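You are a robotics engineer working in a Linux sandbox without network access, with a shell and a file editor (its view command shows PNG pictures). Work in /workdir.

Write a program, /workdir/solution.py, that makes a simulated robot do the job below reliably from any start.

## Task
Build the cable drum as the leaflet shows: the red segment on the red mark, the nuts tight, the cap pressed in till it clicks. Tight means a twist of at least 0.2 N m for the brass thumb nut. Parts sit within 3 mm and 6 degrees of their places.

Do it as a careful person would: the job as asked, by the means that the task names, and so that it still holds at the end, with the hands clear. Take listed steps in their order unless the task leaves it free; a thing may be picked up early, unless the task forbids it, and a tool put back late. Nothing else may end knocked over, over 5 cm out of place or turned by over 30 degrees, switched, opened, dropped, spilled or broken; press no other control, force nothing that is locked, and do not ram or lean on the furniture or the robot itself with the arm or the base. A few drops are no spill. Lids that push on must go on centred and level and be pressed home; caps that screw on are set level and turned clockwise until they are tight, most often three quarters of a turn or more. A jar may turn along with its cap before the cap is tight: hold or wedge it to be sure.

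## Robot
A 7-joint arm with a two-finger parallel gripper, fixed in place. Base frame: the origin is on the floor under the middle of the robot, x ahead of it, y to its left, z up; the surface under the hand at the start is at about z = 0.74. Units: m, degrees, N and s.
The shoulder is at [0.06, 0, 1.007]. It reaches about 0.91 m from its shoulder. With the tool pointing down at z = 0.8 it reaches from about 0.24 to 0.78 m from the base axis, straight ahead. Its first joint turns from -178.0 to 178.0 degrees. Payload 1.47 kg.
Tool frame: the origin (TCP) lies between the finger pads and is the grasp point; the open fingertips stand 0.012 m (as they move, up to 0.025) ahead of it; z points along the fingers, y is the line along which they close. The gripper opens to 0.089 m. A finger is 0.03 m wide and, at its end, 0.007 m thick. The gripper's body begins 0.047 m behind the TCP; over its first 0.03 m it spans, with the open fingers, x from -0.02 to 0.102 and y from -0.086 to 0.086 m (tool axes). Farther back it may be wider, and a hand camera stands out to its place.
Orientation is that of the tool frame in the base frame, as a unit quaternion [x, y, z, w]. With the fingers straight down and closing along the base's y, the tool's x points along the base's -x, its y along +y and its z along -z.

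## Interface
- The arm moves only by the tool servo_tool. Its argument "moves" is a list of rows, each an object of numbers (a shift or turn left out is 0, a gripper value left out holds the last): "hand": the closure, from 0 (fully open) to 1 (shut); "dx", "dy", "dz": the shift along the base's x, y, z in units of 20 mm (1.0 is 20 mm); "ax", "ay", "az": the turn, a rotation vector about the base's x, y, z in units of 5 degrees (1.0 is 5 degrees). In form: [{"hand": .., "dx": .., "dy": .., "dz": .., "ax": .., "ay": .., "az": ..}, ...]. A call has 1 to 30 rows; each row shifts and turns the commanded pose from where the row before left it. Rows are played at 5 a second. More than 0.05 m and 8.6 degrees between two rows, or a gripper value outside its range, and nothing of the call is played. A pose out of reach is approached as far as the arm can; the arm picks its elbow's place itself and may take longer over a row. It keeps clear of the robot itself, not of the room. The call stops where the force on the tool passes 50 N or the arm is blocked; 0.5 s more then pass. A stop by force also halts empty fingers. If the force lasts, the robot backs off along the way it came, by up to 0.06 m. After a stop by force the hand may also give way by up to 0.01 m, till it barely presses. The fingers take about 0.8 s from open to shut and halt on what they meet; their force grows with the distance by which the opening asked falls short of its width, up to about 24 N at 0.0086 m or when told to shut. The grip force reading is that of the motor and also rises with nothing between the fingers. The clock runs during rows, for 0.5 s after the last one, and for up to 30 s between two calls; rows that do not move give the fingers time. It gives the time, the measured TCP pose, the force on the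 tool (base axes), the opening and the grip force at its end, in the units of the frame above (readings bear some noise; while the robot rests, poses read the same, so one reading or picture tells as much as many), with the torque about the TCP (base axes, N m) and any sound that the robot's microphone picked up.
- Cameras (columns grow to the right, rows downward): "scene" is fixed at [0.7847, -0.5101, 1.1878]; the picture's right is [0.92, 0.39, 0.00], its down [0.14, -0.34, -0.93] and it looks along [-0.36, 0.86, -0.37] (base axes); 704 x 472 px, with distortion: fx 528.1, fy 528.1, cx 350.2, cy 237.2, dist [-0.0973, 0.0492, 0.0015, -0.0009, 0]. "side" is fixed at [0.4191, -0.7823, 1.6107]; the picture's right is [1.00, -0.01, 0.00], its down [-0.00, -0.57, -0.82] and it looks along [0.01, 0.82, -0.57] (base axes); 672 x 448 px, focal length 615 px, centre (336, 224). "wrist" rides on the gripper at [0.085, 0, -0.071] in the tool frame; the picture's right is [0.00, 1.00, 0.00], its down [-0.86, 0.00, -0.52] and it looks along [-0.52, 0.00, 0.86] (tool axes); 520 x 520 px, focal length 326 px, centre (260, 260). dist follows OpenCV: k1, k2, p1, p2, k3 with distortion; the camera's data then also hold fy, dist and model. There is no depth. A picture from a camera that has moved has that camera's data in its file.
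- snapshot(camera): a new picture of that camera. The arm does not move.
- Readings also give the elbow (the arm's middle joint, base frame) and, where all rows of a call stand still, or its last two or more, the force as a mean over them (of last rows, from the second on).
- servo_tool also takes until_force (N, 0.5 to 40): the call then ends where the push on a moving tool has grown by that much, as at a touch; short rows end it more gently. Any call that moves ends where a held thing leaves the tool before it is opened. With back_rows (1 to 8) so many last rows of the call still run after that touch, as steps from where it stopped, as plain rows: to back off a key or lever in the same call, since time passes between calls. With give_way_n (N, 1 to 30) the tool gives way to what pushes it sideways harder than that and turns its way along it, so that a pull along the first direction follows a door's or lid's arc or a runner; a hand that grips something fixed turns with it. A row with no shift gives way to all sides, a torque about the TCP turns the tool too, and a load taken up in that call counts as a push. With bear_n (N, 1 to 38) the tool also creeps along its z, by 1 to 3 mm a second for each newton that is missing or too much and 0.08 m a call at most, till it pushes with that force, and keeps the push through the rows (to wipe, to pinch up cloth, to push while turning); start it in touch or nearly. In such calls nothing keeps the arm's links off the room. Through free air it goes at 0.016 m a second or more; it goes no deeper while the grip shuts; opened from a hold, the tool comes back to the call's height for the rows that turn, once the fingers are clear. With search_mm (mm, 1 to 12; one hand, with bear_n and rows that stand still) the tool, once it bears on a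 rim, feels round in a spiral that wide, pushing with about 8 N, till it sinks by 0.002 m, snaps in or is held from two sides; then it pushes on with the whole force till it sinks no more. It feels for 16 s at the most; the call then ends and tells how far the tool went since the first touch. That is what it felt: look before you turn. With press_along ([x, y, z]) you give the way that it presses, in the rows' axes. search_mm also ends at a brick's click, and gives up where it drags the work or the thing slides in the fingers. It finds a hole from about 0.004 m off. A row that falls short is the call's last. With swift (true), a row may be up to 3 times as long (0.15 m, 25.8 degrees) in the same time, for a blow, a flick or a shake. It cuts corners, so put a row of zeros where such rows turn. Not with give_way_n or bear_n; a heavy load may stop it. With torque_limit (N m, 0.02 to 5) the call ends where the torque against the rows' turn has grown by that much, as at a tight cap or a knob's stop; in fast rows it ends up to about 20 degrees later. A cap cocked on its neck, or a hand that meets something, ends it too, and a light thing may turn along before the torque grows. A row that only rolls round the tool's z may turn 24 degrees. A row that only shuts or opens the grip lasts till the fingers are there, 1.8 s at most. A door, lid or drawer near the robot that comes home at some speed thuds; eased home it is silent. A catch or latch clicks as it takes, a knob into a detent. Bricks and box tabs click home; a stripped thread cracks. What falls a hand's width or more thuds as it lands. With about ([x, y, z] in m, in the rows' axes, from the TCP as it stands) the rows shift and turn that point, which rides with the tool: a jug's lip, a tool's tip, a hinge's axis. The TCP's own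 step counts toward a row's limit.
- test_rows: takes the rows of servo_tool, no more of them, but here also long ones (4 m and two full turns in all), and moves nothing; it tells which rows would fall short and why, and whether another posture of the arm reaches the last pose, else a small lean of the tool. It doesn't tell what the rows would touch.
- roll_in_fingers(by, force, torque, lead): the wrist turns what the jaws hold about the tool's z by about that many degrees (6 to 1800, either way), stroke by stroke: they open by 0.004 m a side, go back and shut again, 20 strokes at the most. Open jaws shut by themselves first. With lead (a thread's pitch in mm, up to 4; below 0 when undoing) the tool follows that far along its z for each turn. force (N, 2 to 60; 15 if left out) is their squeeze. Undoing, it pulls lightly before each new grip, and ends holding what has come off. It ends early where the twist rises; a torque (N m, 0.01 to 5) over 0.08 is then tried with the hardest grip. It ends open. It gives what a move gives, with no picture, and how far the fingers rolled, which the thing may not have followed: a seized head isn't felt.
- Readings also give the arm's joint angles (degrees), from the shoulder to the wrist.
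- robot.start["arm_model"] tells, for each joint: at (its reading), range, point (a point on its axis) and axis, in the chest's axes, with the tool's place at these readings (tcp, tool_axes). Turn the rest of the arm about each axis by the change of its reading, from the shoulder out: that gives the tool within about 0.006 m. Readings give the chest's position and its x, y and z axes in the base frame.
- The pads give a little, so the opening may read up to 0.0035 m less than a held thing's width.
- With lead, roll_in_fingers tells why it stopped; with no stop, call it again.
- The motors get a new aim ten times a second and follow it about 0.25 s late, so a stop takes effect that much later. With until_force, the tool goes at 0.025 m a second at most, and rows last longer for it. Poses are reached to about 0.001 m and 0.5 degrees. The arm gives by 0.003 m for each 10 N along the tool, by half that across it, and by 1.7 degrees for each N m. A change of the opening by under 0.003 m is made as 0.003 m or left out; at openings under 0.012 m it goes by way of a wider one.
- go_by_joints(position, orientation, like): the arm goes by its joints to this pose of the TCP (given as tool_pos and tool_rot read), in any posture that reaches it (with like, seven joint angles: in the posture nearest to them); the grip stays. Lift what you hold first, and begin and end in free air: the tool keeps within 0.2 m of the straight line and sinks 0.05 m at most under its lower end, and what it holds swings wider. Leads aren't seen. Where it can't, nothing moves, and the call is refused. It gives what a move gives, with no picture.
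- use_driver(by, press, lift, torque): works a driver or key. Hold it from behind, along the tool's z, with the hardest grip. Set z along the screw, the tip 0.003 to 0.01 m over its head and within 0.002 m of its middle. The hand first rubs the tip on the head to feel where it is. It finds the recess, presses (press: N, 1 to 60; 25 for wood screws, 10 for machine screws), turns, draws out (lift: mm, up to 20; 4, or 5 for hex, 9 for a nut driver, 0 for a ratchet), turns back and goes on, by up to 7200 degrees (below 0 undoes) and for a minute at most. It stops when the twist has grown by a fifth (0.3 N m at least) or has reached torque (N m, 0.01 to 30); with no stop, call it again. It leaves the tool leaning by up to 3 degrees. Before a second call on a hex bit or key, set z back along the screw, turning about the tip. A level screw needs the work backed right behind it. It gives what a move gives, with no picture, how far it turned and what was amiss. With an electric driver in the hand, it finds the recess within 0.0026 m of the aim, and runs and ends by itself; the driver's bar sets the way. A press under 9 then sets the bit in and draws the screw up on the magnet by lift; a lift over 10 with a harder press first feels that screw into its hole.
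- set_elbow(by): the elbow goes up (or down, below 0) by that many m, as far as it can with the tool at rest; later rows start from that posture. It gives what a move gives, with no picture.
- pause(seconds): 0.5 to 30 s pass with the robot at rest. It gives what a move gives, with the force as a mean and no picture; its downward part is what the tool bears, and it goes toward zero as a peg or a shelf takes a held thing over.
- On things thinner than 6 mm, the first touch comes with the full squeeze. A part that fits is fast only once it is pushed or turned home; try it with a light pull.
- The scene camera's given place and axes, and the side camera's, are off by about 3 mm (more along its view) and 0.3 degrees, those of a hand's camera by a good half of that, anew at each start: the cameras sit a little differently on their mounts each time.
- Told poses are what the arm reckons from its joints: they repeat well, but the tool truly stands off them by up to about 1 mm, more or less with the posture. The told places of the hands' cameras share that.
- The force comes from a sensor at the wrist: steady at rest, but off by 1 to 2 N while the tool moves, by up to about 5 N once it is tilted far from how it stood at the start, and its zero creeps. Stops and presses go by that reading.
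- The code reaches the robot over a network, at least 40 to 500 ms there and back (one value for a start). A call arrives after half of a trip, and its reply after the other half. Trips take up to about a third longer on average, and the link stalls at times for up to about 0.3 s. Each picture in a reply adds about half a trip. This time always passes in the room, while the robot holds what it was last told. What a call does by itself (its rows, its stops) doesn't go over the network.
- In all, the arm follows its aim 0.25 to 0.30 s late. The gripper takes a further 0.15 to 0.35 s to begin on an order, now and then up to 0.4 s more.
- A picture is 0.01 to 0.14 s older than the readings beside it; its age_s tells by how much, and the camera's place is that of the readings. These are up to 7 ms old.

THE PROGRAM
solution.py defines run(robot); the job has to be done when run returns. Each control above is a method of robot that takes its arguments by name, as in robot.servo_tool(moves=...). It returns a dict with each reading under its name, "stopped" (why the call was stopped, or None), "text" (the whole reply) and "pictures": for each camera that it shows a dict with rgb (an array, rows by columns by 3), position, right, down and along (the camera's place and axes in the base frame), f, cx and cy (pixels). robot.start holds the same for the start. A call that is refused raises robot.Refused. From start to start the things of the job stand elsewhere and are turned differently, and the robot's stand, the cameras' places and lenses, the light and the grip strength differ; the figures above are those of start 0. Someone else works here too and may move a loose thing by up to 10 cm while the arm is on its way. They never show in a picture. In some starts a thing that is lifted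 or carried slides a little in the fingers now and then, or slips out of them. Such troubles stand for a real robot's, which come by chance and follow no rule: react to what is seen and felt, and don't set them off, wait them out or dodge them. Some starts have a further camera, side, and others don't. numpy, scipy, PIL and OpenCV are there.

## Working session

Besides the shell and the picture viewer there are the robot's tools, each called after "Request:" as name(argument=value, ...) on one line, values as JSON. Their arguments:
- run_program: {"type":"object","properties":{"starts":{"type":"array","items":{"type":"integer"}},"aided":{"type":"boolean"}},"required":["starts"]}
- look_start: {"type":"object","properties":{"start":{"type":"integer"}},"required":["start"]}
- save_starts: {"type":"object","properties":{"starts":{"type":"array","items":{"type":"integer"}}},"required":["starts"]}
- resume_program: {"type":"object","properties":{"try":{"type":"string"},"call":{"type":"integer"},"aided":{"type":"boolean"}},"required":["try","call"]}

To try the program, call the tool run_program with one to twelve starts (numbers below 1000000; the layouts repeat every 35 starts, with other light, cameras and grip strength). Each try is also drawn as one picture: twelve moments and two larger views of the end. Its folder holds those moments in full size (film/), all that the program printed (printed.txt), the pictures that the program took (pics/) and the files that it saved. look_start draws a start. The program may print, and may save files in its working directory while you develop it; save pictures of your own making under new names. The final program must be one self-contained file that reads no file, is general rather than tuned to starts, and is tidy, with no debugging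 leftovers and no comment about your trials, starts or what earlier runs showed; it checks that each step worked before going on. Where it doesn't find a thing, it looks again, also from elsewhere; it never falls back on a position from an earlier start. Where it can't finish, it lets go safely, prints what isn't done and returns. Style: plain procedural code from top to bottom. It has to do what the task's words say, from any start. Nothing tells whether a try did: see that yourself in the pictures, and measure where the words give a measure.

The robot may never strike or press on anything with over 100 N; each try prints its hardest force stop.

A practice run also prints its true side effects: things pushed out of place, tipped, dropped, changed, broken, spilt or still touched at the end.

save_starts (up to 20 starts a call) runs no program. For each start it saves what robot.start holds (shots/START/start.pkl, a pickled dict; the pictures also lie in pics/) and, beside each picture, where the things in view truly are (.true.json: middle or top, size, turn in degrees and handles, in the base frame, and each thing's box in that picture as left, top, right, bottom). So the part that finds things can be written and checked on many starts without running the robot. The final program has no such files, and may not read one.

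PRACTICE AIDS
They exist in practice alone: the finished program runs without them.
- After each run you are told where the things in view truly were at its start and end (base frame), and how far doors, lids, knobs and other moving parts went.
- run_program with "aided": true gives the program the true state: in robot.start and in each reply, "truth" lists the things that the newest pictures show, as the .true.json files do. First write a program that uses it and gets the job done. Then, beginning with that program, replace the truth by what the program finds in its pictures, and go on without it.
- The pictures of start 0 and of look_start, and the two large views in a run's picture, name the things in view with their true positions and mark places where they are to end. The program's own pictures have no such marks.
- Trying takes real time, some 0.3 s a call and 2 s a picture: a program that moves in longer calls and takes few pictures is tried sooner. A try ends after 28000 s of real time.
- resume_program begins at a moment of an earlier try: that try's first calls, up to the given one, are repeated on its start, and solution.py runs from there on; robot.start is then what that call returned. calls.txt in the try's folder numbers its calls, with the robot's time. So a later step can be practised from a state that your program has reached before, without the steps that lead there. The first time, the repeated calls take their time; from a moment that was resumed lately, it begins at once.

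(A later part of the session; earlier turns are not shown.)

```bash
cd /workdir && cat src/00_head.py src/01_debug.py src/10_geometry.py src/20_kit.py src/30_arm.py
```

```text
"""Builds the cable drum of the leaflet: rim segments, sleeves, top cheek, nuts, anchor pin and cap."""
import functools
import itertools

import cv2
import numpy as np
from numpy.linalg import norm
from scipy import ndimage
from scipy.spatial.transform import Rotation

X, Y, Z = np.eye(3)
MM = 0.001


import pickle, time  #D
np.set_printoptions(precision=2, suppress=True, linewidth=200)  #D
LOG = {"file": None, "views": 0, "t": 0}  #D
def log(*words):  #D
    if LOG["file"]: print(f"{LOG['t']:.0f}", *words, file=LOG["file"], flush=True)  #D
def mm(step): return "[" + " ".join(f"{x * 1e3:.1f}" for x in step[:3]) + (" | " + " ".join(f"{x:.1f}" for x in np.degrees(step[3:])) if len(step) > 3 else "") + "]"  #D
def where(job, frame):  #D
    f = inverse(job["kit"]) @ frame  #D
    return f"{mm(f[:3, 3])} tilt {angle_between(f[:3, 2], Z):.0f} yaw {np.degrees(np.arctan2(f[1, 0], f[0, 0])):.0f}"  #D
def log_call(job, name, arguments, r):  #D
    LOG["t"] = r["t"]; LOG["calls"] = LOG.get("calls", 0) + 1  #D
    extra = {k: v for k, v in r.items() if k not in ("t", "tool_pos", "tool_rot", "wrist_force", "torque", "opening", "grasp_force", "joint angles", "elbow", "text", "pictures", "truth", "chest position", "chest axes", "mean force", "joints allow a turn about the tool's z of") and v is not None and not k.startswith("stopped in")}  #D
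    options = {k: v for k, v in arguments.items() if k not in ("moves", "orientation", "position", "like", "until_force")}  #D
    if extra.get("stopped"): extra["stopped"] = extra["stopped"].replace("stopped in ", "").split("; the commanded")[0].replace("the force on the tool changed by as much as was asked", "touch")  #D
    if extra or options or name != "servo_tool": log("      call", LOG["calls"], name.replace("servo_tool", ""), options or "", "F", r["wrist_force"], extra)  #D
def keep_view(job, reply, view):  #D
    LOG["truth"] = reply.get("truth")  #D
    LOG["views"] += 1; LOG["calls"] = LOG.get("calls", 0) + 1; view["n"] = LOG["views"]  #D
    picture = dict(reply["pictures"]["wrist"]); picture["rgb"] = cv2.imencode(".png", picture["rgb"])[1]  #D
    state = {k: v for k, v in job.items() if k not in ("robot", "reading")}; state["reading"] = {k: v for k, v in job["reading"].items() if k not in ("pictures", "truth")}  #D
    with open("views.pkl", "ab") as f: pickle.dump((picture, state, reply.get("truth")), f)  #D
def true_thing(kind, frame):  #D
    things = LOG.get("truth"); things = things["things"] if isinstance(things, dict) else things  #D
    points = MODELS[kind]["edges"][:, :3]; middle = apply(frame, (points.min(0) + points.max(0)) / 2)  #D
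    return middle, min([t for t in things or [] if t["name"] == NAMES[kind]], key=lambda t: norm(middle - t["centre"]), default=None)  #D
def off(kind, frame, axes=np.eye(3)):  #D
    middle, t = true_thing(kind, frame)  #D
    if t is None: return ""  #D
    miss, tilt = (t["centre"] - middle - Z * 0.0003) @ axes, angle_between(frame[:3, 2], Z)  #D
    fold = (lambda a: min(a, 180 - a)) if kind in ("red", "white", "sleeve") else (lambda a: a)  #D
    return f"TRUTH {mm(miss)} tilt {t['tilt']} vs {tilt:.0f}" if norm(miss) > 0.0025 or abs(fold(tilt) - fold(t["tilt"])) > 3 else ""  #D
def show_hold(hold): return f"w{hold['width'] * 1e3:.0f} t{hold['tilt']} c{hold['cost']:.1f} g{hold['gaps'][0] * 1e3:.0f}" + (f" tip{np.degrees(turn_vector(hold['tip'][:3, :3])).round()}" if hold['tip'][:3, :3].trace() < 2.999 else "")  #D
# ---------------------------------------------------------------- poses and solids

def turn(vector):
    """Rotation matrix of a rotation vector in radians."""
    return cv2.Rodrigues(np.asarray(vector, float))[0]


def turn_vector(rotation):
    return Rotation.from_matrix(rotation).as_rotvec()


def about(axis, degrees):
    return turn(np.asarray(axis, float) * np.radians(degrees))


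def pose(position=(0, 0, 0), rotation=None):
    result = np.eye(4)
    result[:3, 3] = position
    if rotation is not None:
        result[:3, :3] = rotation
    return result


def inverse(frame):
    return pose(-frame[:3, :3].T @ frame[:3, 3], frame[:3, :3].T)


def apply(frame, points):
    return np.asarray(points) @ frame[:3, :3].T + frame[:3, 3]


def shifted(frame, shift):
    return pose(frame[:3, 3] + shift, frame[:3, :3])


def nudged(frame, step):
    """The frame shifted by step[:3] and turned about its own origin by step[3:], both in the parent's axes."""
    return pose(frame[:3, 3] + step[:3], turn(step[3:6]) @ frame[:3, :3])


def difference(goal, frame):
    """The step that nudges frame onto goal."""
    return np.r_[goal[:3, 3] - frame[:3, 3], turn_vector(goal[:3, :3] @ frame[:3, :3].T)]


def unit(vector):
    return np.asarray(vector, float) / max(norm(vector), 1e-12)


def angle_between(first, second):
    return np.degrees(np.arccos(np.clip(unit(first) @ unit(second), -1, 1)))


def swing(source, target):
    """The shortest rotation that takes one direction to another."""
    axis = np.cross(source, target)
    if norm(axis) < 1e-9:
        axis = np.cross(source, X if abs(source[0]) < 0.9 else Y)
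    return about(unit(axis), angle_between(source, target))


def leanings(rings):
    """Rotations that lean the z axis by each (tilt, count) toward that many bearings."""
    return [about(Z, 360 * k / count) @ about(X, tilt) for tilt, count in rings for k in range(count)]


def bearing_of(frame):
    """The compass direction of a frame's x axis, in degrees."""
    return np.degrees(np.arctan2(frame[1, 0], frame[0, 0]))


def polar(radius, degrees, z=0.0):
    return np.array([radius * np.cos(np.radians(degrees)), radius * np.sin(np.radians(degrees)), z])


def disc(radius, low, high, at=(0, 0)):
    return "disc", (radius,), (high - low) / 2, pose((at[0], at[1], (low + high) / 2))


def box(xs, ys, zs, frame=np.eye(4)):
    low, high = np.sort([xs, ys, zs]).T
    half = (high - low) / 2
    return "box", tuple(half[:2]), half[2], frame @ pose((low + high) / 2)


def arc(inner, outer, half_angle, half_height, at):
    """A ring sector that is symmetric about its y axis."""
    return "arc", (outer, inner, np.radians(half_angle)), half_height, pose(at)


def placed(solids, frame):
    return [(shape, size, height, frame @ own) for shape, size, height, own in solids]


def flat_distance(shape, size, x, y):
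    """Signed distance to the cross-section of a solid."""
    if shape == "box":
        dx, dy = abs(x) - size[0], abs(y) - size[1]
        return np.hypot(np.maximum(dx, 0), np.maximum(dy, 0)) + np.minimum(np.maximum(dx, dy), 0)
    radius = np.hypot(x, y)
    if shape == "disc":
        return radius - size[0]
    beyond_end = abs(x) * np.cos(size[2]) - y * np.sin(size[2])
    return np.maximum(np.maximum(radius - size[0], size[1] - radius), beyond_end)


def distance(solid, points):
    """Signed distance from points to a solid."""
    shape, size, height, frame = solid
    local = (points - frame[:3, 3]) @ frame[:3, :3]
    flat, tall = flat_distance(shape, size, local[..., 0], local[..., 1]), abs(local[..., 2]) - height
    return np.hypot(np.maximum(flat, 0), np.maximum(tall, 0)) + np.minimum(np.maximum(flat, tall), 0)


def hidden(points, eye, solids, grow):
    """Which of the points the solids, grown by a margin, hide from the eye."""
    result = np.zeros(len(points), bool)
    if not len(points):
        return result
    centre = points.mean(0)
    spread, sight = norm(points - centre, axis=1).max(), eye - centre
    for shape, size, height, frame in solids:
        offset = frame[:3, 3] - centre
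        aside = offset - sight * min(max(offset @ sight / (sight @ sight), 0), 1)
        if (aside @ aside) ** 0.5 > spread + sum(size[:2]) + height + grow:
            continue
        start = (points - frame[:3, 3]) @ frame[:3, :3]
        ray = (eye - frame[:3, 3]) @ frame[:3, :3] - start + 1e-12
        enter, leave = np.zeros(len(points)), np.ones(len(points))
        for axis, half in enumerate((*size, height)) if shape == "box" else [(2, height)]:
            first, second = (-half - grow - start[:, axis]) / ray[:, axis], (half + grow - start[:, axis]) / ray[:, axis]
            enter, leave = np.maximum(enter, np.minimum(first, second)), np.minimum(leave, np.maximum(first, second))
        if shape != "box":
            square = ray[:, 0] ** 2 + ray[:, 1] ** 2
            middle = -(start[:, 0] * ray[:, 0] + start[:, 1] * ray[:, 1]) / square
            reach = middle ** 2 - (start[:, 0] ** 2 + start[:, 1] ** 2 - (size[0] + grow) ** 2) / square
            reach = np.sqrt(np.maximum(reach, 0))
            enter, leave = np.maximum(enter, middle - reach), np.minimum(leave, middle + reach)
        hit = leave > enter
        if shape == "arc" and hit.any():
            along = enter[hit, None] + (leave - enter)[hit, None] * np.linspace(0, 1, 14) ** 2
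            x, y = start[hit, :1] + along * ray[hit, :1], start[hit, 1:2] + along * ray[hit, 1:2]
            hit[hit] = (flat_distance(shape, size, x, y) < grow).any(1)
        result |= hit
    return result


# ---------------------------------------------------------------- edges of models

def rim(radius, z, at=(0, 0), span=(0, 360), step=0.002):
    """Samples of a circular edge: one row of point and tangent each."""
    count = max(12, int(radius * np.radians(span[1] - span[0]) / step))
    angles = np.radians(span[0] + (span[1] - span[0]) * (np.arange(count) + 0.5) / count)
    cos, sin, one = np.cos(angles), np.sin(angles), np.ones(count)
    return np.c_[at[0] + radius * cos, at[1] + radius * sin, z * one, -sin, cos, 0 * one]


def line(*corners, step=0.002):
    """Samples of the straight edges that join the corners."""
    rows = []
    for start, end in zip(np.array(corners[:-1], float), np.array(corners[1:], float)):
        count = max(2, int(norm(end - start) / step))
        points = start + (end - start) * ((np.arange(count) + 0.5) / count)[:, None]
        rows.append(np.c_[points, np.tile(unit(end - start), (count, 1))])
    return np.vstack(rows)


def wall(radius, low, high, at=(0, 0), step=0.002):
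    """Samples of a cylinder's axis with its radius; the two outlines follow from the eye's place."""
    heights = line((*at[:2], low), (*at[:2], high), step=step)[:, :3]
    return np.c_[heights, np.full(len(heights), radius)]


def model(solids, edges, walls=(), pieces=()):
    """A shape: its solids, its sharp edges, its round walls, and corner points of its coloured convex pieces."""
    return {"solids": solids, "edges": np.vstack(edges), "walls": np.vstack([np.zeros((0, 4)), *walls]), "pieces": pieces}


def outline(shape, frame, eye):
    """Points and tangents, in the model's own axes, of the edges that face the eye."""
    eye = apply(inverse(frame), eye)
    centres, radii = shape["walls"][:, :3], shape["walls"][:, 3:]
    toward = (eye - centres) * [1, 1, 0]
    away = norm(toward, axis=1, keepdims=True) + 1e-9
    cos = np.minimum(radii / away, 1)
    across = np.cross(toward, Z) / away * np.sqrt(1 - cos ** 2) * radii
    centres = centres + toward / away * cos * radii
    sides = np.vstack([centres + across, centres - across])[np.tile(cos[:, 0] < 0.6, 2)]
    edges = np.vstack([shape["edges"], np.c_[sides, np.tile(Z, (len(sides), 1))]])
    edges = edges[~hidden(edges[:, :3], eye, shape["solids"], -0.0001)]
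    return edges[:, :3], edges[:, 3:]


# ---------------------------------------------------------------- the kit
# The kit frame lies on the drum's axis at the top of the parts board; its -y points at the red mark.

TABLE_TOP = -0.013
HUB_TOP, PIN_TOP, STUD_TOP, TUBE_TOP = 0.035, 0.049, 0.081, 0.0895
RIM_RADIUS, STUD_RADIUS = 0.083, 0.054
RIM_TOP = HUB_TOP + 0.024
CHEEK_TOP = RIM_TOP + 0.005
RED_SLOT, WHITE_SLOTS, STUD_ANGLES = 270, (90, 30, 150, 330, 210), (120, 0, 240)
STUDS = [polar(STUD_RADIUS, angle) for angle in STUD_ANGLES]
PINS = [polar(RIM_RADIUS, slot + side) for slot in (RED_SLOT, *WHITE_SLOTS) for side in (-18, 18)]
ANCHOR = polar(RIM_RADIUS, RED_SLOT)

HUB = model(
    [disc(0.1, 0, HUB_TOP), disc(0.0159, HUB_TOP, TUBE_TOP)]
    + [disc(0.003, HUB_TOP, PIN_TOP, at) for at in PINS] + [disc(0.004, HUB_TOP, STUD_TOP, at) for at in STUDS],
    [rim(0.0998, HUB_TOP, step=0.004), rim(0.0159, TUBE_TOP), rim(0.01355, TUBE_TOP),
     line((0, -0.0706, HUB_TOP), (0.0112, -0.045, HUB_TOP), (-0.0112, -0.045, HUB_TOP), (0, -0.0706, HUB_TOP)),
     line(*[(x, y, HUB_TOP) for x, y in ((-0.0122, -0.099), (-0.0122, -0.0948), (0.0122, -0.0948), (0.0122, -0.099))])]
    + [rim(0.0021, PIN_TOP, at) for at in PINS] + [rim(0.0031, STUD_TOP, at) for at in STUDS],
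    [wall(0.0159, HUB_TOP, TUBE_TOP - 0.002, step=0.003)]
    + [wall(0.003, HUB_TOP + 0.002, PIN_TOP - 0.003, at) for at in PINS]
    + [wall(0.004, HUB_TOP + 0.002, STUD_TOP - 0.003, at) for at in STUDS])

BOARD = box((-0.38, 0.38), (-0.165, 0.105), (TABLE_TOP - 0.02, 0))
TABLE = box((-0.585, 0.585), (-0.2, 0.3), (TABLE_TOP - 0.04, TABLE_TOP))
PEGS = [disc(0.003, 0, 0.008, (x, -0.138)) for x in (-0.1, -0.048, 0.004, 0.065, 0.125, 0.185)]
PIN_BLOCK = box((0.322, 0.348), (-0.151, -0.125), (0, 0.028))
LABEL = box((-0.167, -0.089), (0.078, 0.1), (-0.002, 0))
LEAFLET_PLACE, LEAFLET_SLOPE = pose((0, 0.115, TABLE_TOP)), pose(rotation=about(X, -27))
LEAFLET = model([box((-0.218, 0.218), (0, 0.03), (0, 0.305), LEAFLET_SLOPE), box((-0.224, 0.224), (0, 0.2), (0, 0.004))],
                [line(*apply(LEAFLET_SLOPE, [(-0.21, 0, 0), (-0.21, 0, 0.297), (0.21, 0, 0.297), (0.21, 0, 0), (-0.21, 0, 0)]), step=0.01)])
WALLS = [box((-1, 1), (0.3, 0.5), (-1, 2)), box((-0.8, -0.6), (-1, 1), (-1, 2))]
CHEEK_REST = pose((0.255, 0, 0.013))
CHEEK_STAND = [disc(0.04, 0, 0.008, CHEEK_REST[:2, 3]), disc(0.0125, 0.008, 0.012, CHEEK_REST[:2, 3])]
FURNITURE = [BOARD, TABLE, PIN_BLOCK, *CHEEK_STAND, *PEGS, *WALLS]
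ROBOT_FOOT = [box((-0.2, 0.2), (-0.2, 0.2), (0, 0.745)), disc(0.085, 0.7, 1.06, (0.06, 0))]


def segment_model(holes):
    """A rim segment about the middle of its bolt circle, bulging toward +y."""
    centre = np.array([0, -RIM_RADIUS, 0])
    radii, half_angle, faces = (0.072, 0.094), 29.4, (-0.012, 0.012)
    ends = (90 - half_angle, 90 + half_angle)
    edges = [rim(radius, z, centre, ends, 0.003) for radius in radii for z in faces]
    for end in ends:
        corners = [centre + polar(radii[r], end, faces[z]) for r, z in ((0, 0), (0, 1), (1, 1), (1, 0), (0, 0))]
        edges.append(line(*corners, step=0.003))
    edges += [rim(0.0033, z, centre + polar(RIM_RADIUS, 90 + hole), step=0.001) for hole in holes for z in faces]
    cuts = np.array([[centre + polar(radius, angle, z) for radius in radii for z in faces] for angle in np.linspace(*ends, 6)])
    return model([arc(*radii, half_angle, 0.012, centre)], edges, pieces=np.concatenate([cuts[:-1], cuts[1:]], 1))


def round_model(*profile, bore=0.0):
    """A turned part from its profile of (radius, height) in mm, bottom first, with a bore through it."""
    profile = np.array(profile) * MM
    edges = [rim(*point, step=0.0015) for point in profile] + [rim(bore * MM, z, step=0.0006) for z in profile[[0, -1], 1] if bore]
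< truncated lines 297-319 >
...t": 3, "pin": 1, "cap": 1}
HUES = {"red": 20, "white": 122, "sleeve": 122, "nut": -88, "pin": -108, "cap": -30, "cheek": 122}


# ---------------------------------------------------------------- the hand

OPEN = 0.0887


def fingertip(opening):
    """How far the fingertips stand ahead of the TCP."""
    return np.sqrt(0.055 ** 2 - (opening / 2 - 0.009) ** 2) - 0.0299


def finger_solids(opening):
    """Pad plate, rib, knuckle and link of both fingers in the tool frame."""
    tip = fingertip(opening)
    pieces = ((0.015, 0, 0.007, 0, 0.039), (0.006, 0.004, 0.014, 0.0095, 0.04),
              (0.014, 0.003, 0.019, 0.038, 0.07), (0.01, 0.015, 0.034, 0.048, 0.072), (0.01, 0.03, 0.05, 0.06, 0.085))
    return [box((-x, x), (side * (opening / 2 + inner), side * (opening / 2 + outer)), (tip - back, tip - front))
            for x, inner, outer, front, back in pieces for side in (-1, 1)]


HAND_BODY = [box((-0.024, 0.026), (-0.052, 0.052), (-0.08, -0.047)), box((-0.04, 0.04), (-0.052, 0.052), (-0.15, -0.08)),
             box((-0.066, -0.04), (-0.025, 0.025), (-0.135, -0.078)), box((0.07, 0.106), (-0.016, 0.016), (-0.1, -0.058))]


def skin(solid, step):
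    """Points spread over the surface of a solid."""
    shape, size, height, frame = solid
    if shape == "box":
        axes = [np.linspace(-half, half, int(2 * half / step) + 2) for half in (*size, height)]
        grid = np.stack(np.meshgrid(*axes), -1).reshape(-1, 3)
        return apply(frame, grid[np.isclose(abs(grid), (*size, height)).any(1)])
    radii, span = (size[:2], 90 + np.degrees(size[2]) * np.array([-1, 1])) if shape == "arc" else (size, (0, 360))
    levels = np.linspace(-height, height, int(2 * height / step) + 2)
    return apply(frame, np.vstack([rim(radius, z, span=span, step=step)[:, :3] for radius in radii for z in levels]))


def spheres_on(solids, step, room):
    """Points over solids, each with the room it wants around it."""
    return np.vstack([np.zeros((0, 4))] + [np.c_[points, np.full(len(points), room)] for points in (skin(solid, step) for solid in solids)])


@functools.lru_cache(64)
def hand_spheres(opening):
    fingers = finger_solids(opening)
    return np.vstack([spheres_on(fingers[:4], 0.005, 0.0008), spheres_on(fingers[4:], 0.009, 0.002), spheres_on(HAND_BODY, 0.018, 0.005)])


# ---------------------------------------------------------------- the arm

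def arm_sizes(start):
    """The shoulder's place and the (forward, up) extent of upper arm, forearm and wrist with all joints at zero."""
    told, undo, points = start["arm_model"], np.eye(4), []
    for point, axis, reading in zip(told["point"], told["axis"], told["at"]):
        points.append(apply(undo, point))
        undo = undo @ pose(point, about(unit(axis), -reading)) @ pose(-np.array(point))
    links = np.diff([points[0], points[3], points[5], apply(undo, told["tcp"])], axis=0)[:, ::2]
    return {"shoulder": points[0] + start["chest position"], "links": links}


def solve_arm(job, tools):
    """Elbow-up joint angles for tool poses, the reach left to spare, and spheres around wrist and forearm."""
    upper, fore, hand = job["arm"]["links"]
    long_upper, long_fore = norm(upper), norm(fore)
    position, tool_x, tool_y, tool_z = (np.asarray(tools)[:, None, :3, k] for k in (3, 0, 1, 2))

    def chain(roll):
        offset = tool_x * np.cos(roll)[..., None] - tool_y * np.sin(roll)[..., None]
        wrist = position - hand[1] * tool_z + hand[0] * offset
        x, y, z = np.moveaxis(wrist - job["arm"]["shoulder"], -1, 0)
        span = np.sqrt(x * x + y * y + z * z)
        bend = np.arccos(np.clip((span ** 2 - long_upper ** 2 - long_fore ** 2) / (2 * long_upper * long_fore), -1, 1))
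        rise = np.arctan2(np.hypot(x, y), z) - np.arctan2(long_fore * np.sin(bend), long_upper + long_fore * np.cos(bend))
        first, pitch = np.arctan2(y, x), rise + bend - np.arctan2(*fore)
        second = rise - np.arctan2(*upper)
        forearm = np.stack([np.sin(pitch) * np.cos(first), np.sin(pitch) * np.sin(first), np.cos(pitch)], -1)
        side = np.stack([-np.sin(first), np.cos(first), 0 * first], -1)
        hinge = np.cross(offset, tool_z)
        fifth = np.arctan2((np.cross(side, hinge) * forearm).sum(-1), (side * hinge).sum(-1))
        sixth = np.arctan2((np.cross(hinge, forearm) * tool_z).sum(-1), (forearm * tool_z).sum(-1))
        joints = np.stack([first, second, 0 * first, pitch - second, fifth, sixth, roll + 0 * first], -1)
        return (hinge * forearm).sum(-1), joints, long_upper + long_fore - span, wrist, forearm

    rolls = np.radians(np.arange(-180, 181, 10.0))
    skew, joints = chain(rolls[None])[:2]
    crossing = skew[:, :-1] * skew[:, 1:] <= 0
    best = np.where(crossing, abs(joints[:, :-1, 4]), 9).argmin(1)
    before, after = skew[np.arange(len(best)), best], skew[np.arange(len(best)), best + 1]
    roll = rolls[best] + np.radians(10) * np.clip(before / (before - after + 1e-12), 0, 1)
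    _, joints, spare, wrist, forearm = chain(roll[:, None])
    centres = [position - back * tool_z for back in (0.16, 0.2, 0.25)] + [wrist - back * forearm for back in (0, 0.08, 0.16, 0.24)]
    return np.degrees(joints[:, 0]), spare[:, 0], np.concatenate(centres, 1)


def strain(joints, spare):
    """A cost of arm postures that is infinite where the arm cannot work."""
    fourth, fifth, sixth, seventh = joints[:, 3], abs(joints[:, 4]), joints[:, 5], abs(joints[:, 6])
    possible = (spare > 0.005) & (fourth < 168) & (fifth < 120) & (sixth > -60) & (sixth < 128) & (seventh < 155)
    cost = (np.maximum(0.03 - spare, 0) * 60 + np.maximum(seventh - 100, 0) / 40 + np.maximum(fifth - 60, 0) / 60
            + np.maximum(fourth - 135, 0) / 10 + np.maximum(20 - sixth, 0) / 60)
    return np.where(possible, cost, np.inf)


def shunning(job, tools):
    """A cost of tool poses that are like those at which something went wrong before."""
    return sum(4 * ((norm(tools[:, :3, 3] - other[:3, 3], axis=1) < 0.06) & (tools[:, :3, 2] @ other[:3, 2] > 0.93) & (tools[:, :3, 0] @ other[:3, 0] > 0.8))
               for other in job["shunned"])


def obstacles(job, without=None):
    """Every known solid in the base frame but one part."""
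    solids = ROBOT_FOOT + placed(FURNITURE + HUB["solids"], job["kit"]) + placed(LEAFLET["solids"], job["leaflet"])
    for part in job["parts"]:
        if part is not without and part is not job["held"]:
            solids += placed(MODELS[part["kind"]]["solids"], part["pose"])
    return solids


def clearance(tools, spheres, arm, solids):
    """For each tool pose, how much more room than it wants the hand and the arm have, up to 1 cm."""
    tools = np.asarray(tools)
    points = np.concatenate([spheres[:, :3] @ tools[:, :3, :3].transpose(0, 2, 1) + tools[:, None, :3, 3], arm], 1)
    radii = np.tile(np.r_[spheres[:, 3], np.full(arm.shape[1], 0.055)], len(tools))
    owner = np.repeat(np.arange(len(tools)), points.shape[1])
    points = points.reshape(-1, 3)
    low, high = (points - radii[:, None] - 0.01).T.copy(), (points + radii[:, None] + 0.01).T.copy()
    result = np.full(len(tools), 0.01)
    for solid in solids:
        shape, size, height, frame = solid
        extent = abs(frame[:3, :3]) @ [size[0], size[1] if shape == "box" else size[0], height]
        near = np.flatnonzero(low[2] < frame[2, 3] + extent[2])
        for axis in (0, 1):
            near = near[(low[axis, near] < frame[axis, 3] + extent[axis]) & (high[axis, near] > frame[axis, 3] - extent[axis])]
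        np.minimum.at(result, owner[near], distance(solid, points[near]) - radii[near])
    return result


def rate_poses(job, tools, spheres, solids):
    """The cost of putting the hand at each of the poses; infinite where it is out of reach or has no room."""
    tools = np.asarray(tools)
    joints, spare, arm = solve_arm(job, tools)
    cost = strain(joints, spare)
    usable = np.flatnonzero(np.isfinite(cost))
    for first in range(0, len(usable), 100):
        batch = usable[first:first + 100]
        room = clearance(tools[batch], spheres, arm[batch], solids)
        cost[batch] += np.where(room < 0, np.inf, np.maximum(0.003 - room, 0) * 300)
    return cost


# ---------------------------------------------------------------- moving

def command(job, name, **arguments):
    """Calls a control of the robot and keeps its readings."""
    reply = getattr(job["robot"], name)(**arguments)
    job["reading"] = reply
    job["clicked"] |= any(sound in str(reply.get("heard")) for sound in ("click", "snap"))
    log_call(job, name, arguments, reply)  #D
    return reply


def tool_pose(job):
    return pose(job["reading"]["tool_pos"], Rotation.from_quat(job["reading"]["tool_rot"]).as_matrix())


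def tool_rotation(heading, tilt):
    """Fingers down with the camera toward the heading; a positive tilt raises the camera."""
    return about(Z, heading) @ about(Y, -tilt) @ about(X, 180)


def roll_between(start, goal):
    """The turn about the tool's z, in degrees, that is left once the tool points the goal's way."""
    left = (swing(start[:3, 2], goal[:3, 2]) @ start[:3, :3]).T @ goal[:3, :3]
    return np.degrees(np.arctan2(left[1, 0], left[0, 0]))


def sweep(start, goal, step, angle_step=6.0, roll=None):
    """Poses along the straight way from start to goal, with a given roll about the tool's z if it matters."""
    roll = roll_between(start, goal) if roll is None else roll
    tilt, shift = turn_vector(swing(start[:3, 2], goal[:3, 2])), goal[:3, 3] - start[:3, 3]
    count = int(max(norm(shift) / step, np.hypot(roll, np.degrees(norm(tilt))) / angle_step)) + 1
    return [pose(start[:3, 3] + share * shift, turn(share * tilt) @ start[:3, :3] @ about(Z, share * roll))
            for share in np.arange(1, count + 1) / count]


def rows_along(start, poses):
    steps = [difference(after, before) for before, after in zip([start, *poses], poses)]
    return [dict(zip(("dx", "dy", "dz", "ax", "ay", "az"), map(float, np.r_[step[:3] / 0.02, np.degrees(step[3:]) / 5])))
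            for step in steps]


def follow(job, poses, rest=1, **options):
    """Plays a list of poses; tells whether the arm got through them unstopped."""
    for first in range(0, len(poses), 26):
        rows = rows_along(tool_pose(job), poses[first:first + 26])
        if command(job, "servo_tool", moves=rows + [{}] * rest, **options)["stopped"]:
            return False
    return True


def glide(job, goal, step=0.02, rest=1, **options):
    return follow(job, sweep(tool_pose(job), goal, step), rest, **options)


def set_hand(job, opening):
    command(job, "servo_tool", moves=[{"hand": float(np.clip(1 - opening / OPEN, 0, 1))}])


def moving_spheres(job):
    """The hand as it stands with what it carries."""
    load = placed(MODELS[job["held"]["kind"]]["solids"], job["grip"]) if job["held"] else []
    return np.vstack([hand_spheres(round(job["reading"]["opening"], 3)), spheres_on(load, 0.006, 0.001)])


def raised(job, tool, height):
    """The pose lifted to at least a height over the board, and drawn in where the arm would be stretched."""
    tool = shifted(tool, Z * max(job["kit"][2, 3] + height - tool[2, 3], 0))
    inward = unit((job["arm"]["shoulder"] - tool[:3, 3]) * [1, 1, 0])
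    return shifted(tool, inward * 1.1 * max(0.012 - solve_arm(job, [tool])[1][0], 0)) if height > 0 else tool


def over_board(job, tool):
    """The pose drawn back from the table's front edge, so that what the hand carries is over the board."""
    if not job["held"]:
        return tool
    return shifted(tool, job["kit"][:3, 1] * max(-0.135 - (inverse(job["kit"]) @ tool @ job["grip"])[1, 3], 0))


def find_route(job, goal):
    """The lowest free way to the goal: up, across, with the wrist turning within its range, and down."""
    start, solids = tool_pose(job), obstacles(job)
    spheres = moving_spheres(job)
    joints, _, arm = solve_arm(job, [start, goal])
    wanted_room = min(0.008, clearance([start, goal], spheres, arm, solids).min() - 0.001)
    wrist_turn = joints[1, 6] - job["reading"]["joint angles"][6]
    front = apply(job["kit"], (0, -0.1, 0))
    short = norm((goal - start)[:2, 3]) < 0.03
    for detour, height in itertools.product((False, True), (0, 0.08, 0.1, 0.125, 0.15, 0.18, 0.22, 0.27, 0.33)[not short:]):
        first, last = (raised(job, over_board(job, end) if height and not detour else end, height) for end in (start, goal))
        roll = roll_between(first, last)
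        roll += 360 * round((wrist_turn - roll) / 360)
        across = sweep(first, last, 0.025, 7.0, roll)
        if detour:
            bulge = (front - across[len(across) // 2][:3, 3]) * [1, 1, 0]
            across = sweep(first, last, 0.025 / (1 + 3 * norm(bulge) / (norm(last[:3, 3] - first[:3, 3]) + 0.02)), 7.0, roll)
            across = [shifted(step, bulge * np.sin(np.pi * (k + 1) / len(across))) for k, step in enumerate(across)]
        way = sweep(start, first, 0.02) + across + sweep(last, goal, 0.02)
        joints, spare, arm = solve_arm(job, way)
        if spare.min() < 0.002 or joints[:, 3].max() > 172 or joints[:, 5].max() > 135:
            continue
        room = clearance(way, spheres, arm, solids)
        ends = np.minimum(*(norm(np.array(way)[:, :3, 3] - end[:3, 3], axis=1) for end in (start, goal)))
        if (room >= np.minimum(wanted_room + ends * 0.1, 0.008)).all():
            return way
    return None


def change_posture(job, goal):
    """Goes by joints, well above the bench, to the elbow-up posture over the goal."""
    above = raised(job, goal, 0.3)
    glide(job, raised(job, tool_pose(job), 0.3))
    like = [float(angle) for angle in solve_arm(job, [above])[0][0]]
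    try:
        command(job, "go_by_joints", position=above[:3, 3].tolist(), like=like,
                orientation=Rotation.from_matrix(above[:3, :3]).as_quat().tolist())
    except job["robot"].Refused:
        pass


def posture_has_drifted(job):
    now, wanted = np.array(job["reading"]["joint angles"]), solve_arm(job, [tool_pose(job)])[0][0]
    return abs(now[2]) > 70 or abs(now[4] - wanted[4]) > 50 or abs(now[6] - wanted[6]) > 50


def has_dropped(job):
    return job["held"] is not None and job["reading"]["opening"] < 0.003


def travel(job, goal):
    """Takes the hand to a pose in free air; tells whether it arrived."""
    for attempt in range(3):
        if attempt or (not job["held"] and posture_has_drifted(job)):
            change_posture(job, goal)
        way = find_route(job, goal)
        if way and follow(job, way):
            error = difference(goal, tool_pose(job))
            if norm(error[:3]) < 0.004 and norm(error[3:]) < 0.03:
                return True
        log("   travel failed", way is not None, mm(difference(goal, tool_pose(job))), job["reading"]["joint angles"], solve_arm(job, [goal])[0][0].round())  #D
        if has_dropped(job):
            return False
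    job["shunned"].append(goal)
    return False
```

```bash
cd /workdir && sed -n 58,86p src/20_kit.py; cat src/40_seeing.py src/45_kit_search.py
```

```text
    profile = np.array(profile) * MM
    edges = [rim(*point, step=0.0015) for point in profile] + [rim(bore * MM, z, step=0.0006) for z in profile[[0, -1], 1] if bore]
    steps = [(lower[0], upper[0], lower[1], upper[1]) for lower, upper in zip(profile, profile[1:]) if upper[1] > lower[1]]
    walls = [wall(radius, low, high, step=0.0015) for radius, other, low, high in steps if radius == other]
    pieces = [np.vstack([rim(radius, low, step=0.003), rim(other, high, step=0.003)])[:, :3] for radius, other, low, high in steps if radius > 0.005]
    return model([disc(min(radius, other), low, high) for radius, other, low, high in steps], edges, walls, pieces)


MODELS = {
    "red": segment_model((-18, 0, 18)),
    "white": segment_model((-18, 18)),
    "sleeve": round_model((8, -12), (8, 12), bore=4.5),
    "nut": round_model((8, -8), (8, -2), (12.7, -2), (12.7, 8), bore=4),
    "pin": round_model((3, -33.3), (3, -7.8), (9, -7.8), (9, 7.5)),
    "cap": round_model((11.7, -15), (13.2, -13), (13.2, -5), (16, -5), (16, 3.5), (14.5, 5)),
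    "cheek": model(
        [disc(0.1, -0.005, 0), disc(0.0228, 0, 0.015)],
        [rim(0.0997, 0, step=0.004), rim(0.0228, 0.015), rim(0.0167, 0.015)]
        + [rim(radius, 0, ANCHOR) for radius in (0.0037, 0.00935, 0.01295)] + [rim(0.0048, 0, at) for at in STUDS],
        [wall(0.0228, 0, 0.015)]),
}
SEGMENTS, ROUND = ("red", "white"), ("sleeve", "nut", "pin", "cap")
NAMES = {"red": "red rim segment", "white": "white rim segment", "sleeve": "spacer sleeve", "cheek": "top drum cheek",
         "nut": "brass thumb nut", "pin": "anchor pin", "cap": "shaft cap"}
COUNTS = {"red": 1, "white": 5, "sleeve": 3, "cheek": 1, "nut": 3, "pin": 1, "cap": 1}
HUES = {"red": 20, "white": 122, "sleeve": 122, "nut": -88, "pin": -108, "cap": -30, "cheek": 122}


# ---------------------------------------------------------------- the hand


# ---------------------------------------------------------------- pictures

def camera_pose(picture):
    axes = Rotation.from_matrix(np.c_[picture["right"], picture["down"], picture["along"]]).as_matrix()
    return pose(picture["position"], axes)


def stress_colour(levels):
    """Scales up colour against brightness, so that outlines count for more than shadows and highlights."""
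    return 3 * levels - 2 * levels.mean(-1, keepdims=True)


def make_view(job, picture):
    """A picture made ready for measuring: its camera, the hand in it, and maps of its edges and colours."""
    image, centre = picture["rgb"].astype(np.float32), np.array([picture["cx"], picture["cy"]]) - 0.5
    if picture.get("dist") is not None:
        matrix = np.array([[picture["f"], 0, centre[0]], [0, picture.get("fy", picture["f"]), centre[1]], [0, 0, 1]])
        square = matrix.copy()
        square[1, 1] = picture["f"]
        image = cv2.undistort(image, matrix, np.array(picture["dist"], float), None, square)
    levels = stress_colour(np.log(cv2.GaussianBlur(image, (0, 0), 0.9) + 20))
    dx, dy = (cv2.Sobel(levels, cv2.CV_32F, *order, scale=0.125) for order in ((1, 0), (0, 1)))
    power = (dx * dx + dy * dy).mean(2)
    grain = np.dstack([(dx * dx - dy * dy).mean(2), 2 * (dx * dy).mean(2)]) / (power + 0.04 ** 2)[..., None]
    smooth = cv2.GaussianBlur(image, (0, 0), 1)
    tool = tool_pose(job)
    return {"image": image, "grain": grain, "glare": np.clip((smooth.max(2) - 235) / 15, 0, 1), "tints": {},
            "chroma": np.log(smooth[..., ::2] + 4) - np.log(smooth[..., 1:2] + 4), "focal": picture["f"], "centre": centre,
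            "told": camera_pose(picture), "camera": camera_pose(picture) @ job["mount"],
            "tool": tool, "hand": placed(finger_solids(job["reading"]["opening"]) + HAND_BODY[:1], tool)}


def take_view(job):
    reply = job["robot"].snapshot(camera="wrist")
    view = make_view(job, reply["pictures"]["wrist"])
    keep_view(job, reply, view)  #D
    return view


def project(view, points):
    local = (points - view["camera"][:3, 3]) @ view["camera"][:3, :3]
    return local[..., :2] / np.maximum(local[..., 2:], 1e-3) * view["focal"] + view["centre"]


def sample(image, pixels):
    """Values of an image at a two-dimensional array of pixels; zero outside it."""
    return cv2.remap(image, pixels.astype(np.float32), None, cv2.INTER_LINEAR)


def in_sight(view, points, blockers):
    """Which points lie in the picture with neither the hand nor any of the solids before them."""
    pixels, eye = project(view, points), view["camera"][:3, 3]
    inside = (pixels > 4).all(1) & (pixels < np.array(view["image"].shape[1::-1]) - 5).all(1)
    inside[inside] = ~hidden(points[inside], eye, view["hand"], 0.0012) & ~hidden(points[inside], eye, blockers, -0.001)
    return inside


def silhouettes(view, point_sets):
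    """A mask of the picture that covers the convex hull of each set of points."""
    mask = np.zeros(view["image"].shape[:2], np.uint8)
    for points in point_sets:
        cv2.fillConvexPoly(mask, cv2.convexHull(np.clip(project(view, points), -2000, 2000).astype(np.int32)), 1)
    return mask


def tint(job, view, kind):
    """How much each pixel has the colour of a kind of part, judged against the colour of the wood."""
    hue = HUES[kind]
    if hue not in view["tints"]:
        red, blue = np.moveaxis(view["chroma"] - job["wood"], -1, 0)
        off = (np.degrees(np.arctan2(blue, red)) - hue + 180) % 360 - 180
        match = np.clip(np.hypot(red, blue) / 0.1 - 0.6, 0, 1) * np.exp(-(off / 32) ** 4)
        if hue == HUES["white"]:
            discs = silhouettes(view, [skin(solid, 0.02) for solid in obstacles(job) if solid[0] == "disc" and solid[1][0] > 0.099])
            match *= np.where(discs, np.clip(view["image"].mean(2) / job["wood level"] * 2.5 - 1.9, 0, 1), 1)
        view["tints"][hue] = np.maximum(match, 0.7 * view["glare"]).astype(np.float32)
    return view["tints"][hue]


def measure_wood(job, views):
    """Takes the colour and the brightness of the board as the standard for this light."""
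    spots, values = apply(job["kit"], np.mgrid[-0.37:0.37:0.005, -0.16:0.1:0.005, 0:1].reshape(3, -1).T), []
    for view in views:
        columns, rows = project(view, spots[in_sight(view, spots, obstacles(job))]).astype(int).T
        values.append(np.c_[view["chroma"][rows, columns], view["image"][rows, columns].mean(1)])
    *job["wood"], job["wood level"] = np.median(np.vstack(values), 0)


def edge_agreement(view, grain, points, tangents):
    """How well the picture shows edges that run along the tangents at the points."""
    pixels = project(view, points)
    x, y = np.moveaxis(project(view, points + tangents * 1e-4) - pixels, -1, 0)
    found = sample(grain, pixels)
    return (found[..., 0] * (y * y - x * x) - found[..., 1] * 2 * x * y) / (x * x + y * y + 1e-9)


# ---------------------------------------------------------------- fitting models to pictures

def seen_edges(view, shape, frame, blockers):
    points, tangents = outline(shape, frame, view["camera"][:3, 3])
    points, tangents = apply(frame, points), tangents @ frame[:3, :3].T
    keep = in_sight(view, points, blockers)
    return points[keep], tangents[keep]


def match_edges(view, shape, frame, blockers, reach):
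    """For each edge sample in sight: its miss in pixels, a weight, the point, and the miss's gradient in space."""
    points, tangents = seen_edges(view, shape, frame, blockers)
    if not len(points):
        return np.zeros(0), np.zeros(0), points, points
    pixels = project(view, points)
    along = project(view, points + tangents * 1e-4) - pixels
    along /= norm(along, axis=1, keepdims=True) + 1e-12
    normals, steps = along[:, ::-1] * [1, -1], np.arange(-reach - 1.5, reach + 1.6, 0.5)
    profile = sum(sample(view["image"], (pixels + side * along)[:, None] + steps[:, None] * normals[:, None]) for side in (-1, 0, 1)) / 3
    slope = profile[:, 4:] + profile[:, 3:-1] - profile[:, 1:-3] - profile[:, :-4]
    slope = np.sqrt((stress_colour(slope / (profile.mean(1, keepdims=True) + 30)) ** 2).mean(2))
    middle, steps, rows = slope[:, 1:-1], steps[3:-3], np.arange(len(points))
    peaks = middle * ((middle >= slope[:, :-2]) & (middle > slope[:, 2:]))
    best = (np.minimum(peaks, 0.5 + 0.1 * peaks) * np.exp(-0.5 * (steps / reach) ** 2)).argmax(1)
    before, top, after = (slope[rows, best + k] for k in range(3))
    misses = steps[best] + np.clip(0.25 * (before - after) / np.minimum(before - 2 * top + after, -1e-6), -0.5, 0.5)
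    gradients = np.stack([((project(view, points + axis * 1e-5) - pixels) * normals).sum(1) for axis in (X, Y, Z)], 1) / 1e-5
    return misses, np.clip(peaks[rows, best] / 0.3 - 0.15, 0, 1), points, gradients


def robust_step(misses, weights, rates, stiffness, pull, reach):
    """The step that best explains the misses, held by springs toward a given step."""
    step = np.zeros(rates.shape[1])
    for scale in (reach, reach / 2, reach / 3, reach / 4):
        trust = weights / (1 + ((misses - rates @ step) / scale) ** 2)
        step = np.linalg.solve(rates.T @ (rates * trust[:, None]) + stiffness, rates.T @ (trust * misses) + stiffness @ pull)
    return step


def fit(views, shape, frame, blockers, reaches, slack, axes=np.eye(3)):
    """Moves a model's pose onto the edges in the views; slack is how far it may be off along and about the axes."""
    guess, springs = frame, np.kron(np.eye(2), axes) * 2 / slack
    for reach in reaches:
        misses, weights, points, gradients = map(np.concatenate, zip(*(match_edges(view, shape, frame, blockers, reach) for view in views)))
        rates = np.c_[gradients, np.cross(points - frame[:3, 3], gradients)]
        frame = nudged(frame, robust_step(misses, weights, rates, springs @ springs.T, difference(guess, frame), reach))
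    return frame


def edge_quality(views, shape, frame, blockers):
    """The share of a model's edges in sight that the views confirm."""
    total, count = 0, 20
    for view in views:
        points, tangents = seen_edges(view, shape, frame, blockers)
        if len(points):
            total, count = total + edge_agreement(view, view["grain"], points[:, None], tangents[:, None]).sum(), count + len(points)
    return total / count


def calibrate(job, views):
    """Finds the hub's pose and the way the wrist camera sits on its mount from views of the hub."""
    stiffness = np.diag(4 / np.square([0.02, 0.02, 0.01, 2e-5, 2e-5, 0.1] + [0.004] * 3 + [0.01] * 3 + [0.0001] * 3 * len(views)))
    offsets = np.zeros((len(views), 3))
    for reach in (12, 9, 7, 5, 4, 3, 2, 2):
        blocks = []
        for index, view in enumerate(views):
            view["camera"] = camera = shifted(view["told"] @ job["mount"], offsets[index])
            misses, weights, points, gradients = match_edges(view, HUB, job["kit"], [], reach)
            blocks.append(np.c_[misses, weights, gradients, np.cross(points - job["kit"][:3, 3], gradients), -gradients @ camera[:3, :3],
                                np.cross(gradients, points - camera[:3, 3]) @ camera[:3, :3], np.kron(np.eye(len(views))[index], -gradients)])
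        table, pull = np.vstack(blocks), np.r_[np.zeros(6), difference(np.eye(4), job["mount"]), -offsets.ravel()]
        step = robust_step(table[:, 0], table[:, 1], table[:, 2:], stiffness, pull, reach)
        job["kit"], job["mount"] = nudged(job["kit"], step[:6]), job["mount"] @ nudged(np.eye(4), step[6:12])
        offsets += step[12:].reshape(-1, 3)
    quality = edge_quality(views, HUB, job["kit"], [])
    for view in views:
        view["camera"] = view["told"] @ job["mount"]
    return quality


# ---------------------------------------------------------------- looking

LOOKING = [tool_rotation(heading, tilt) for heading in range(0, 360, 15) for tilt in (-10, 0, 12, 25, 38, 50, 60)]


def viewpoint(job, target, away, wish, heading=None, without=None):
    """A free pose whose camera sees the target from a distance, as nearly as can be from the wished direction."""
    sight = job["camera_on_tool"][:3, :3] @ unit((0, -0.1, 1))
    tools = []
    for rotation, extra in itertools.product(LOOKING, (1, 1.25)):
        tools.append(pose(target - rotation @ (sight * away * extra + job["camera_on_tool"][:3, 3]), rotation))
    tools, now = np.array(tools), tool_pose(job)
    heading = now[:3, 0] if heading is None else heading
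    cost = np.array([angle_between(-tool[:3, :3] @ sight, wish) / 12 + angle_between(tool[:3, 0], heading) / 90 for tool in tools])
    cost += np.tile([0, 1], len(LOOKING)) + strain(*solve_arm(job, tools)[:2]) + shunning(job, tools)
    spheres, solids = moving_spheres(job) + [0, 0, 0, 0.008], obstacles(job)
    blockers = obstacles(job, without)
    for index in np.argsort(cost)[:80]:
        eye = (tools[index] @ job["camera_on_tool"])[:3, 3]
        if np.isfinite(cost[index] + rate_poses(job, tools[[index]], spheres, solids)[0]):
            if without is None or not hidden(target[None], eye, blockers, -0.004)[0]:
                return tools[index]
    return None


def look(job, target, away, wish=Z, heading=None, without=None):
    """Goes to look at a point; gives a list of the one view, or an empty list if it cannot be had."""
    goal = viewpoint(job, target, away, wish, heading, without)
    return [take_view(job)] if goal is not None and travel(job, goal) else []


# ---------------------------------------------------------------- finding the dark discs

TABLE_HEIGHT = 0.74
BOARD_CORNERS = [(-0.38, -0.165, 0), (0.38, -0.165, 0), (0.38, 0.105, 0), (-0.38, 0.105, 0), (-0.38, -0.165, 0)]
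LAYOUT = model([disc(0.1, 0, HUB_TOP), disc(0.1, 0, 0.013, CHEEK_REST[:2, 3])],
               [rim(0.1, HUB_TOP, step=0.008), rim(0.1, 0.013, CHEEK_REST[:2, 3], step=0.008), line(*BOARD_CORNERS, step=0.015)])


def coarse_maps(view, blur):
    """A view with its blurred edge grain and a map of what is dark grey."""
    brightness = view["image"].mean(2) / view["image"].mean()
    return view, cv2.GaussianBlur(view["grain"], (0, 0), blur) * blur, np.exp(-brightness ** 4 - (view["chroma"] ** 2).sum(2) / 0.05)


def disc_scores(maps, places, rotation, edges, faces):
    """For each place, how well the views show the edges, and dark grey at the points of the faces."""
    scores = np.zeros(len(places))
    for (view, grain, dark), first in itertools.product(maps, range(0, len(places), 20000)):
        some = places[first:first + 20000, None]
        scores[first:first + 20000] += (edge_agreement(view, grain, some + edges[:, :3] @ rotation.T, edges[:, 3:] @ rotation.T).mean(1)
                                        + 0.5 * sample(dark, project(view, some + faces @ rotation.T)).mean(1))
    return scores


def guess_kit(views):
    """The pose at which the board with its two dark discs best suits the views."""
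    maps, face = [coarse_maps(view, 2) for view in views], rim(0.07, HUB_TOP, step=0.03)[:, :3]
    grid = np.mgrid[0:0.9:0.008, -0.8:0.8:0.008, 0:1][..., 0].transpose(1, 2, 0) + Z * (TABLE_HEIGHT - TABLE_TOP)
    scores = disc_scores(maps, grid.reshape(-1, 3), np.eye(3), rim(0.1, HUB_TOP, step=0.015), face).reshape(grid.shape[:2])
    peaks = scores == ndimage.maximum_filter(scores, 9)
    places = grid[peaks][np.argsort(-scores[peaks])[:8]]
    places = (places[:, None] + np.mgrid[-1:2, -1:2, 0:1].reshape(3, -1).T * 0.006).reshape(-1, 3)
    faces = np.vstack([face, face + CHEEK_REST[:3, 3] - Z * HUB_TOP])
    table = np.array([disc_scores(maps, places, about(Z, yaw), LAYOUT["edges"], faces) for yaw in range(0, 360, 2)])
    yaw, place = np.unravel_index(table.argmax(), table.shape)
    return fit(views, LAYOUT, pose(places[place], about(Z, 2 * yaw)), [], (6, 4, 3), (0.01, 0.01, 0.001, 1e-4, 1e-4, 0.1))


def find_leaflet(job, views):
    """Where along the back of the board the leaflet stands."""
    middle, edges = job["kit"] @ LEAFLET_PLACE, LEAFLET["edges"]
    frames = np.array([middle @ pose(shift) for shift in np.mgrid[-0.12:0.12:0.003, -0.005:0.016:0.005, 0:1].reshape(3, -1).T])
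    points, tangents = frames[:, None, :3, 3] + edges[:, :3] @ middle[:3, :3].T, edges[:, 3:] @ middle[:3, :3].T
    scores = sum(edge_agreement(view, coarse_maps(view, 1.5)[1], points, tangents).mean(1) for view in views)
    return fit(views, LEAFLET, frames[scores.argmax()], [], (4, 3, 2), (0.003, 0.002, 0.0001, 1e-4, 1e-4, 0.01))


def fit_cheek(job, views, guess, blockers):
    """Fits the cheek from a rough pose, turned to where its red ring shows; gives (quality, pose)."""
    frame = fit(views, MODELS["cheek"], guess, blockers, (14, 10, 7, 5, 3), (0.01, 0.01, 0.005, 0.1, 0.1, 0.001))
    spins = np.array([frame @ pose(rotation=about(Z, spin)) for spin in range(0, 360, 2)])
    rings = np.array([apply(spin, rim(0.011, 0, ANCHOR)[:, :3]) for spin in spins])
    redness = sum(sample(tint(job, view, "red") * (1 - view["glare"]), project(view, rings)).mean(1) for view in views)
    frame = fit(views, MODELS["cheek"], spins[redness.argmax()], blockers, (6, 4, 3, 2, 2), (0.003, 0.003, 0.003, 0.1, 0.1, 0.1))
    return edge_quality(views, MODELS["cheek"], frame, blockers), frame


def search_cheek(job, views, guess, blockers):
    """Looks for the cheek at a guessed pose, and then all around it, level or leaning; gives (quality, pose)."""
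    fits = [fit_cheek(job, views, guess, blockers)]
    if fits[0][0] < 0.65:
        places = np.mgrid[-0.128:0.13:0.008, -0.128:0.13:0.008, 0:0.1:0.01].reshape(3, -1).T + [*guess[:2, 3], job["kit"][2, 3]]
        places = places[distance(placed([disc(0.1, -0.02, RIM_TOP)], job["kit"])[0], places) > 0]
        edges, face = np.vstack([rim(0.1, 0, step=0.02), rim(0.0228, 0.015, step=0.012)]), rim(0.07, 0, step=0.04)[:, :3]
        maps, trials = [coarse_maps(view, 3) for view in views], []
        for rotation in leanings(((0, 1), (8, 6), (16, 12), (24, 16), (33, 20))):
            scores = disc_scores(maps, places, rotation, edges, face)
            trials += [(scores[index], pose(places[index], rotation)) for index in np.argsort(-scores)[:2]]
        fits += [fit_cheek(job, views, frame, blockers) for _, frame in sorted(trials, key=lambda trial: -trial[0])[:12]]
    return max(fits, key=lambda entry: entry[0])
```

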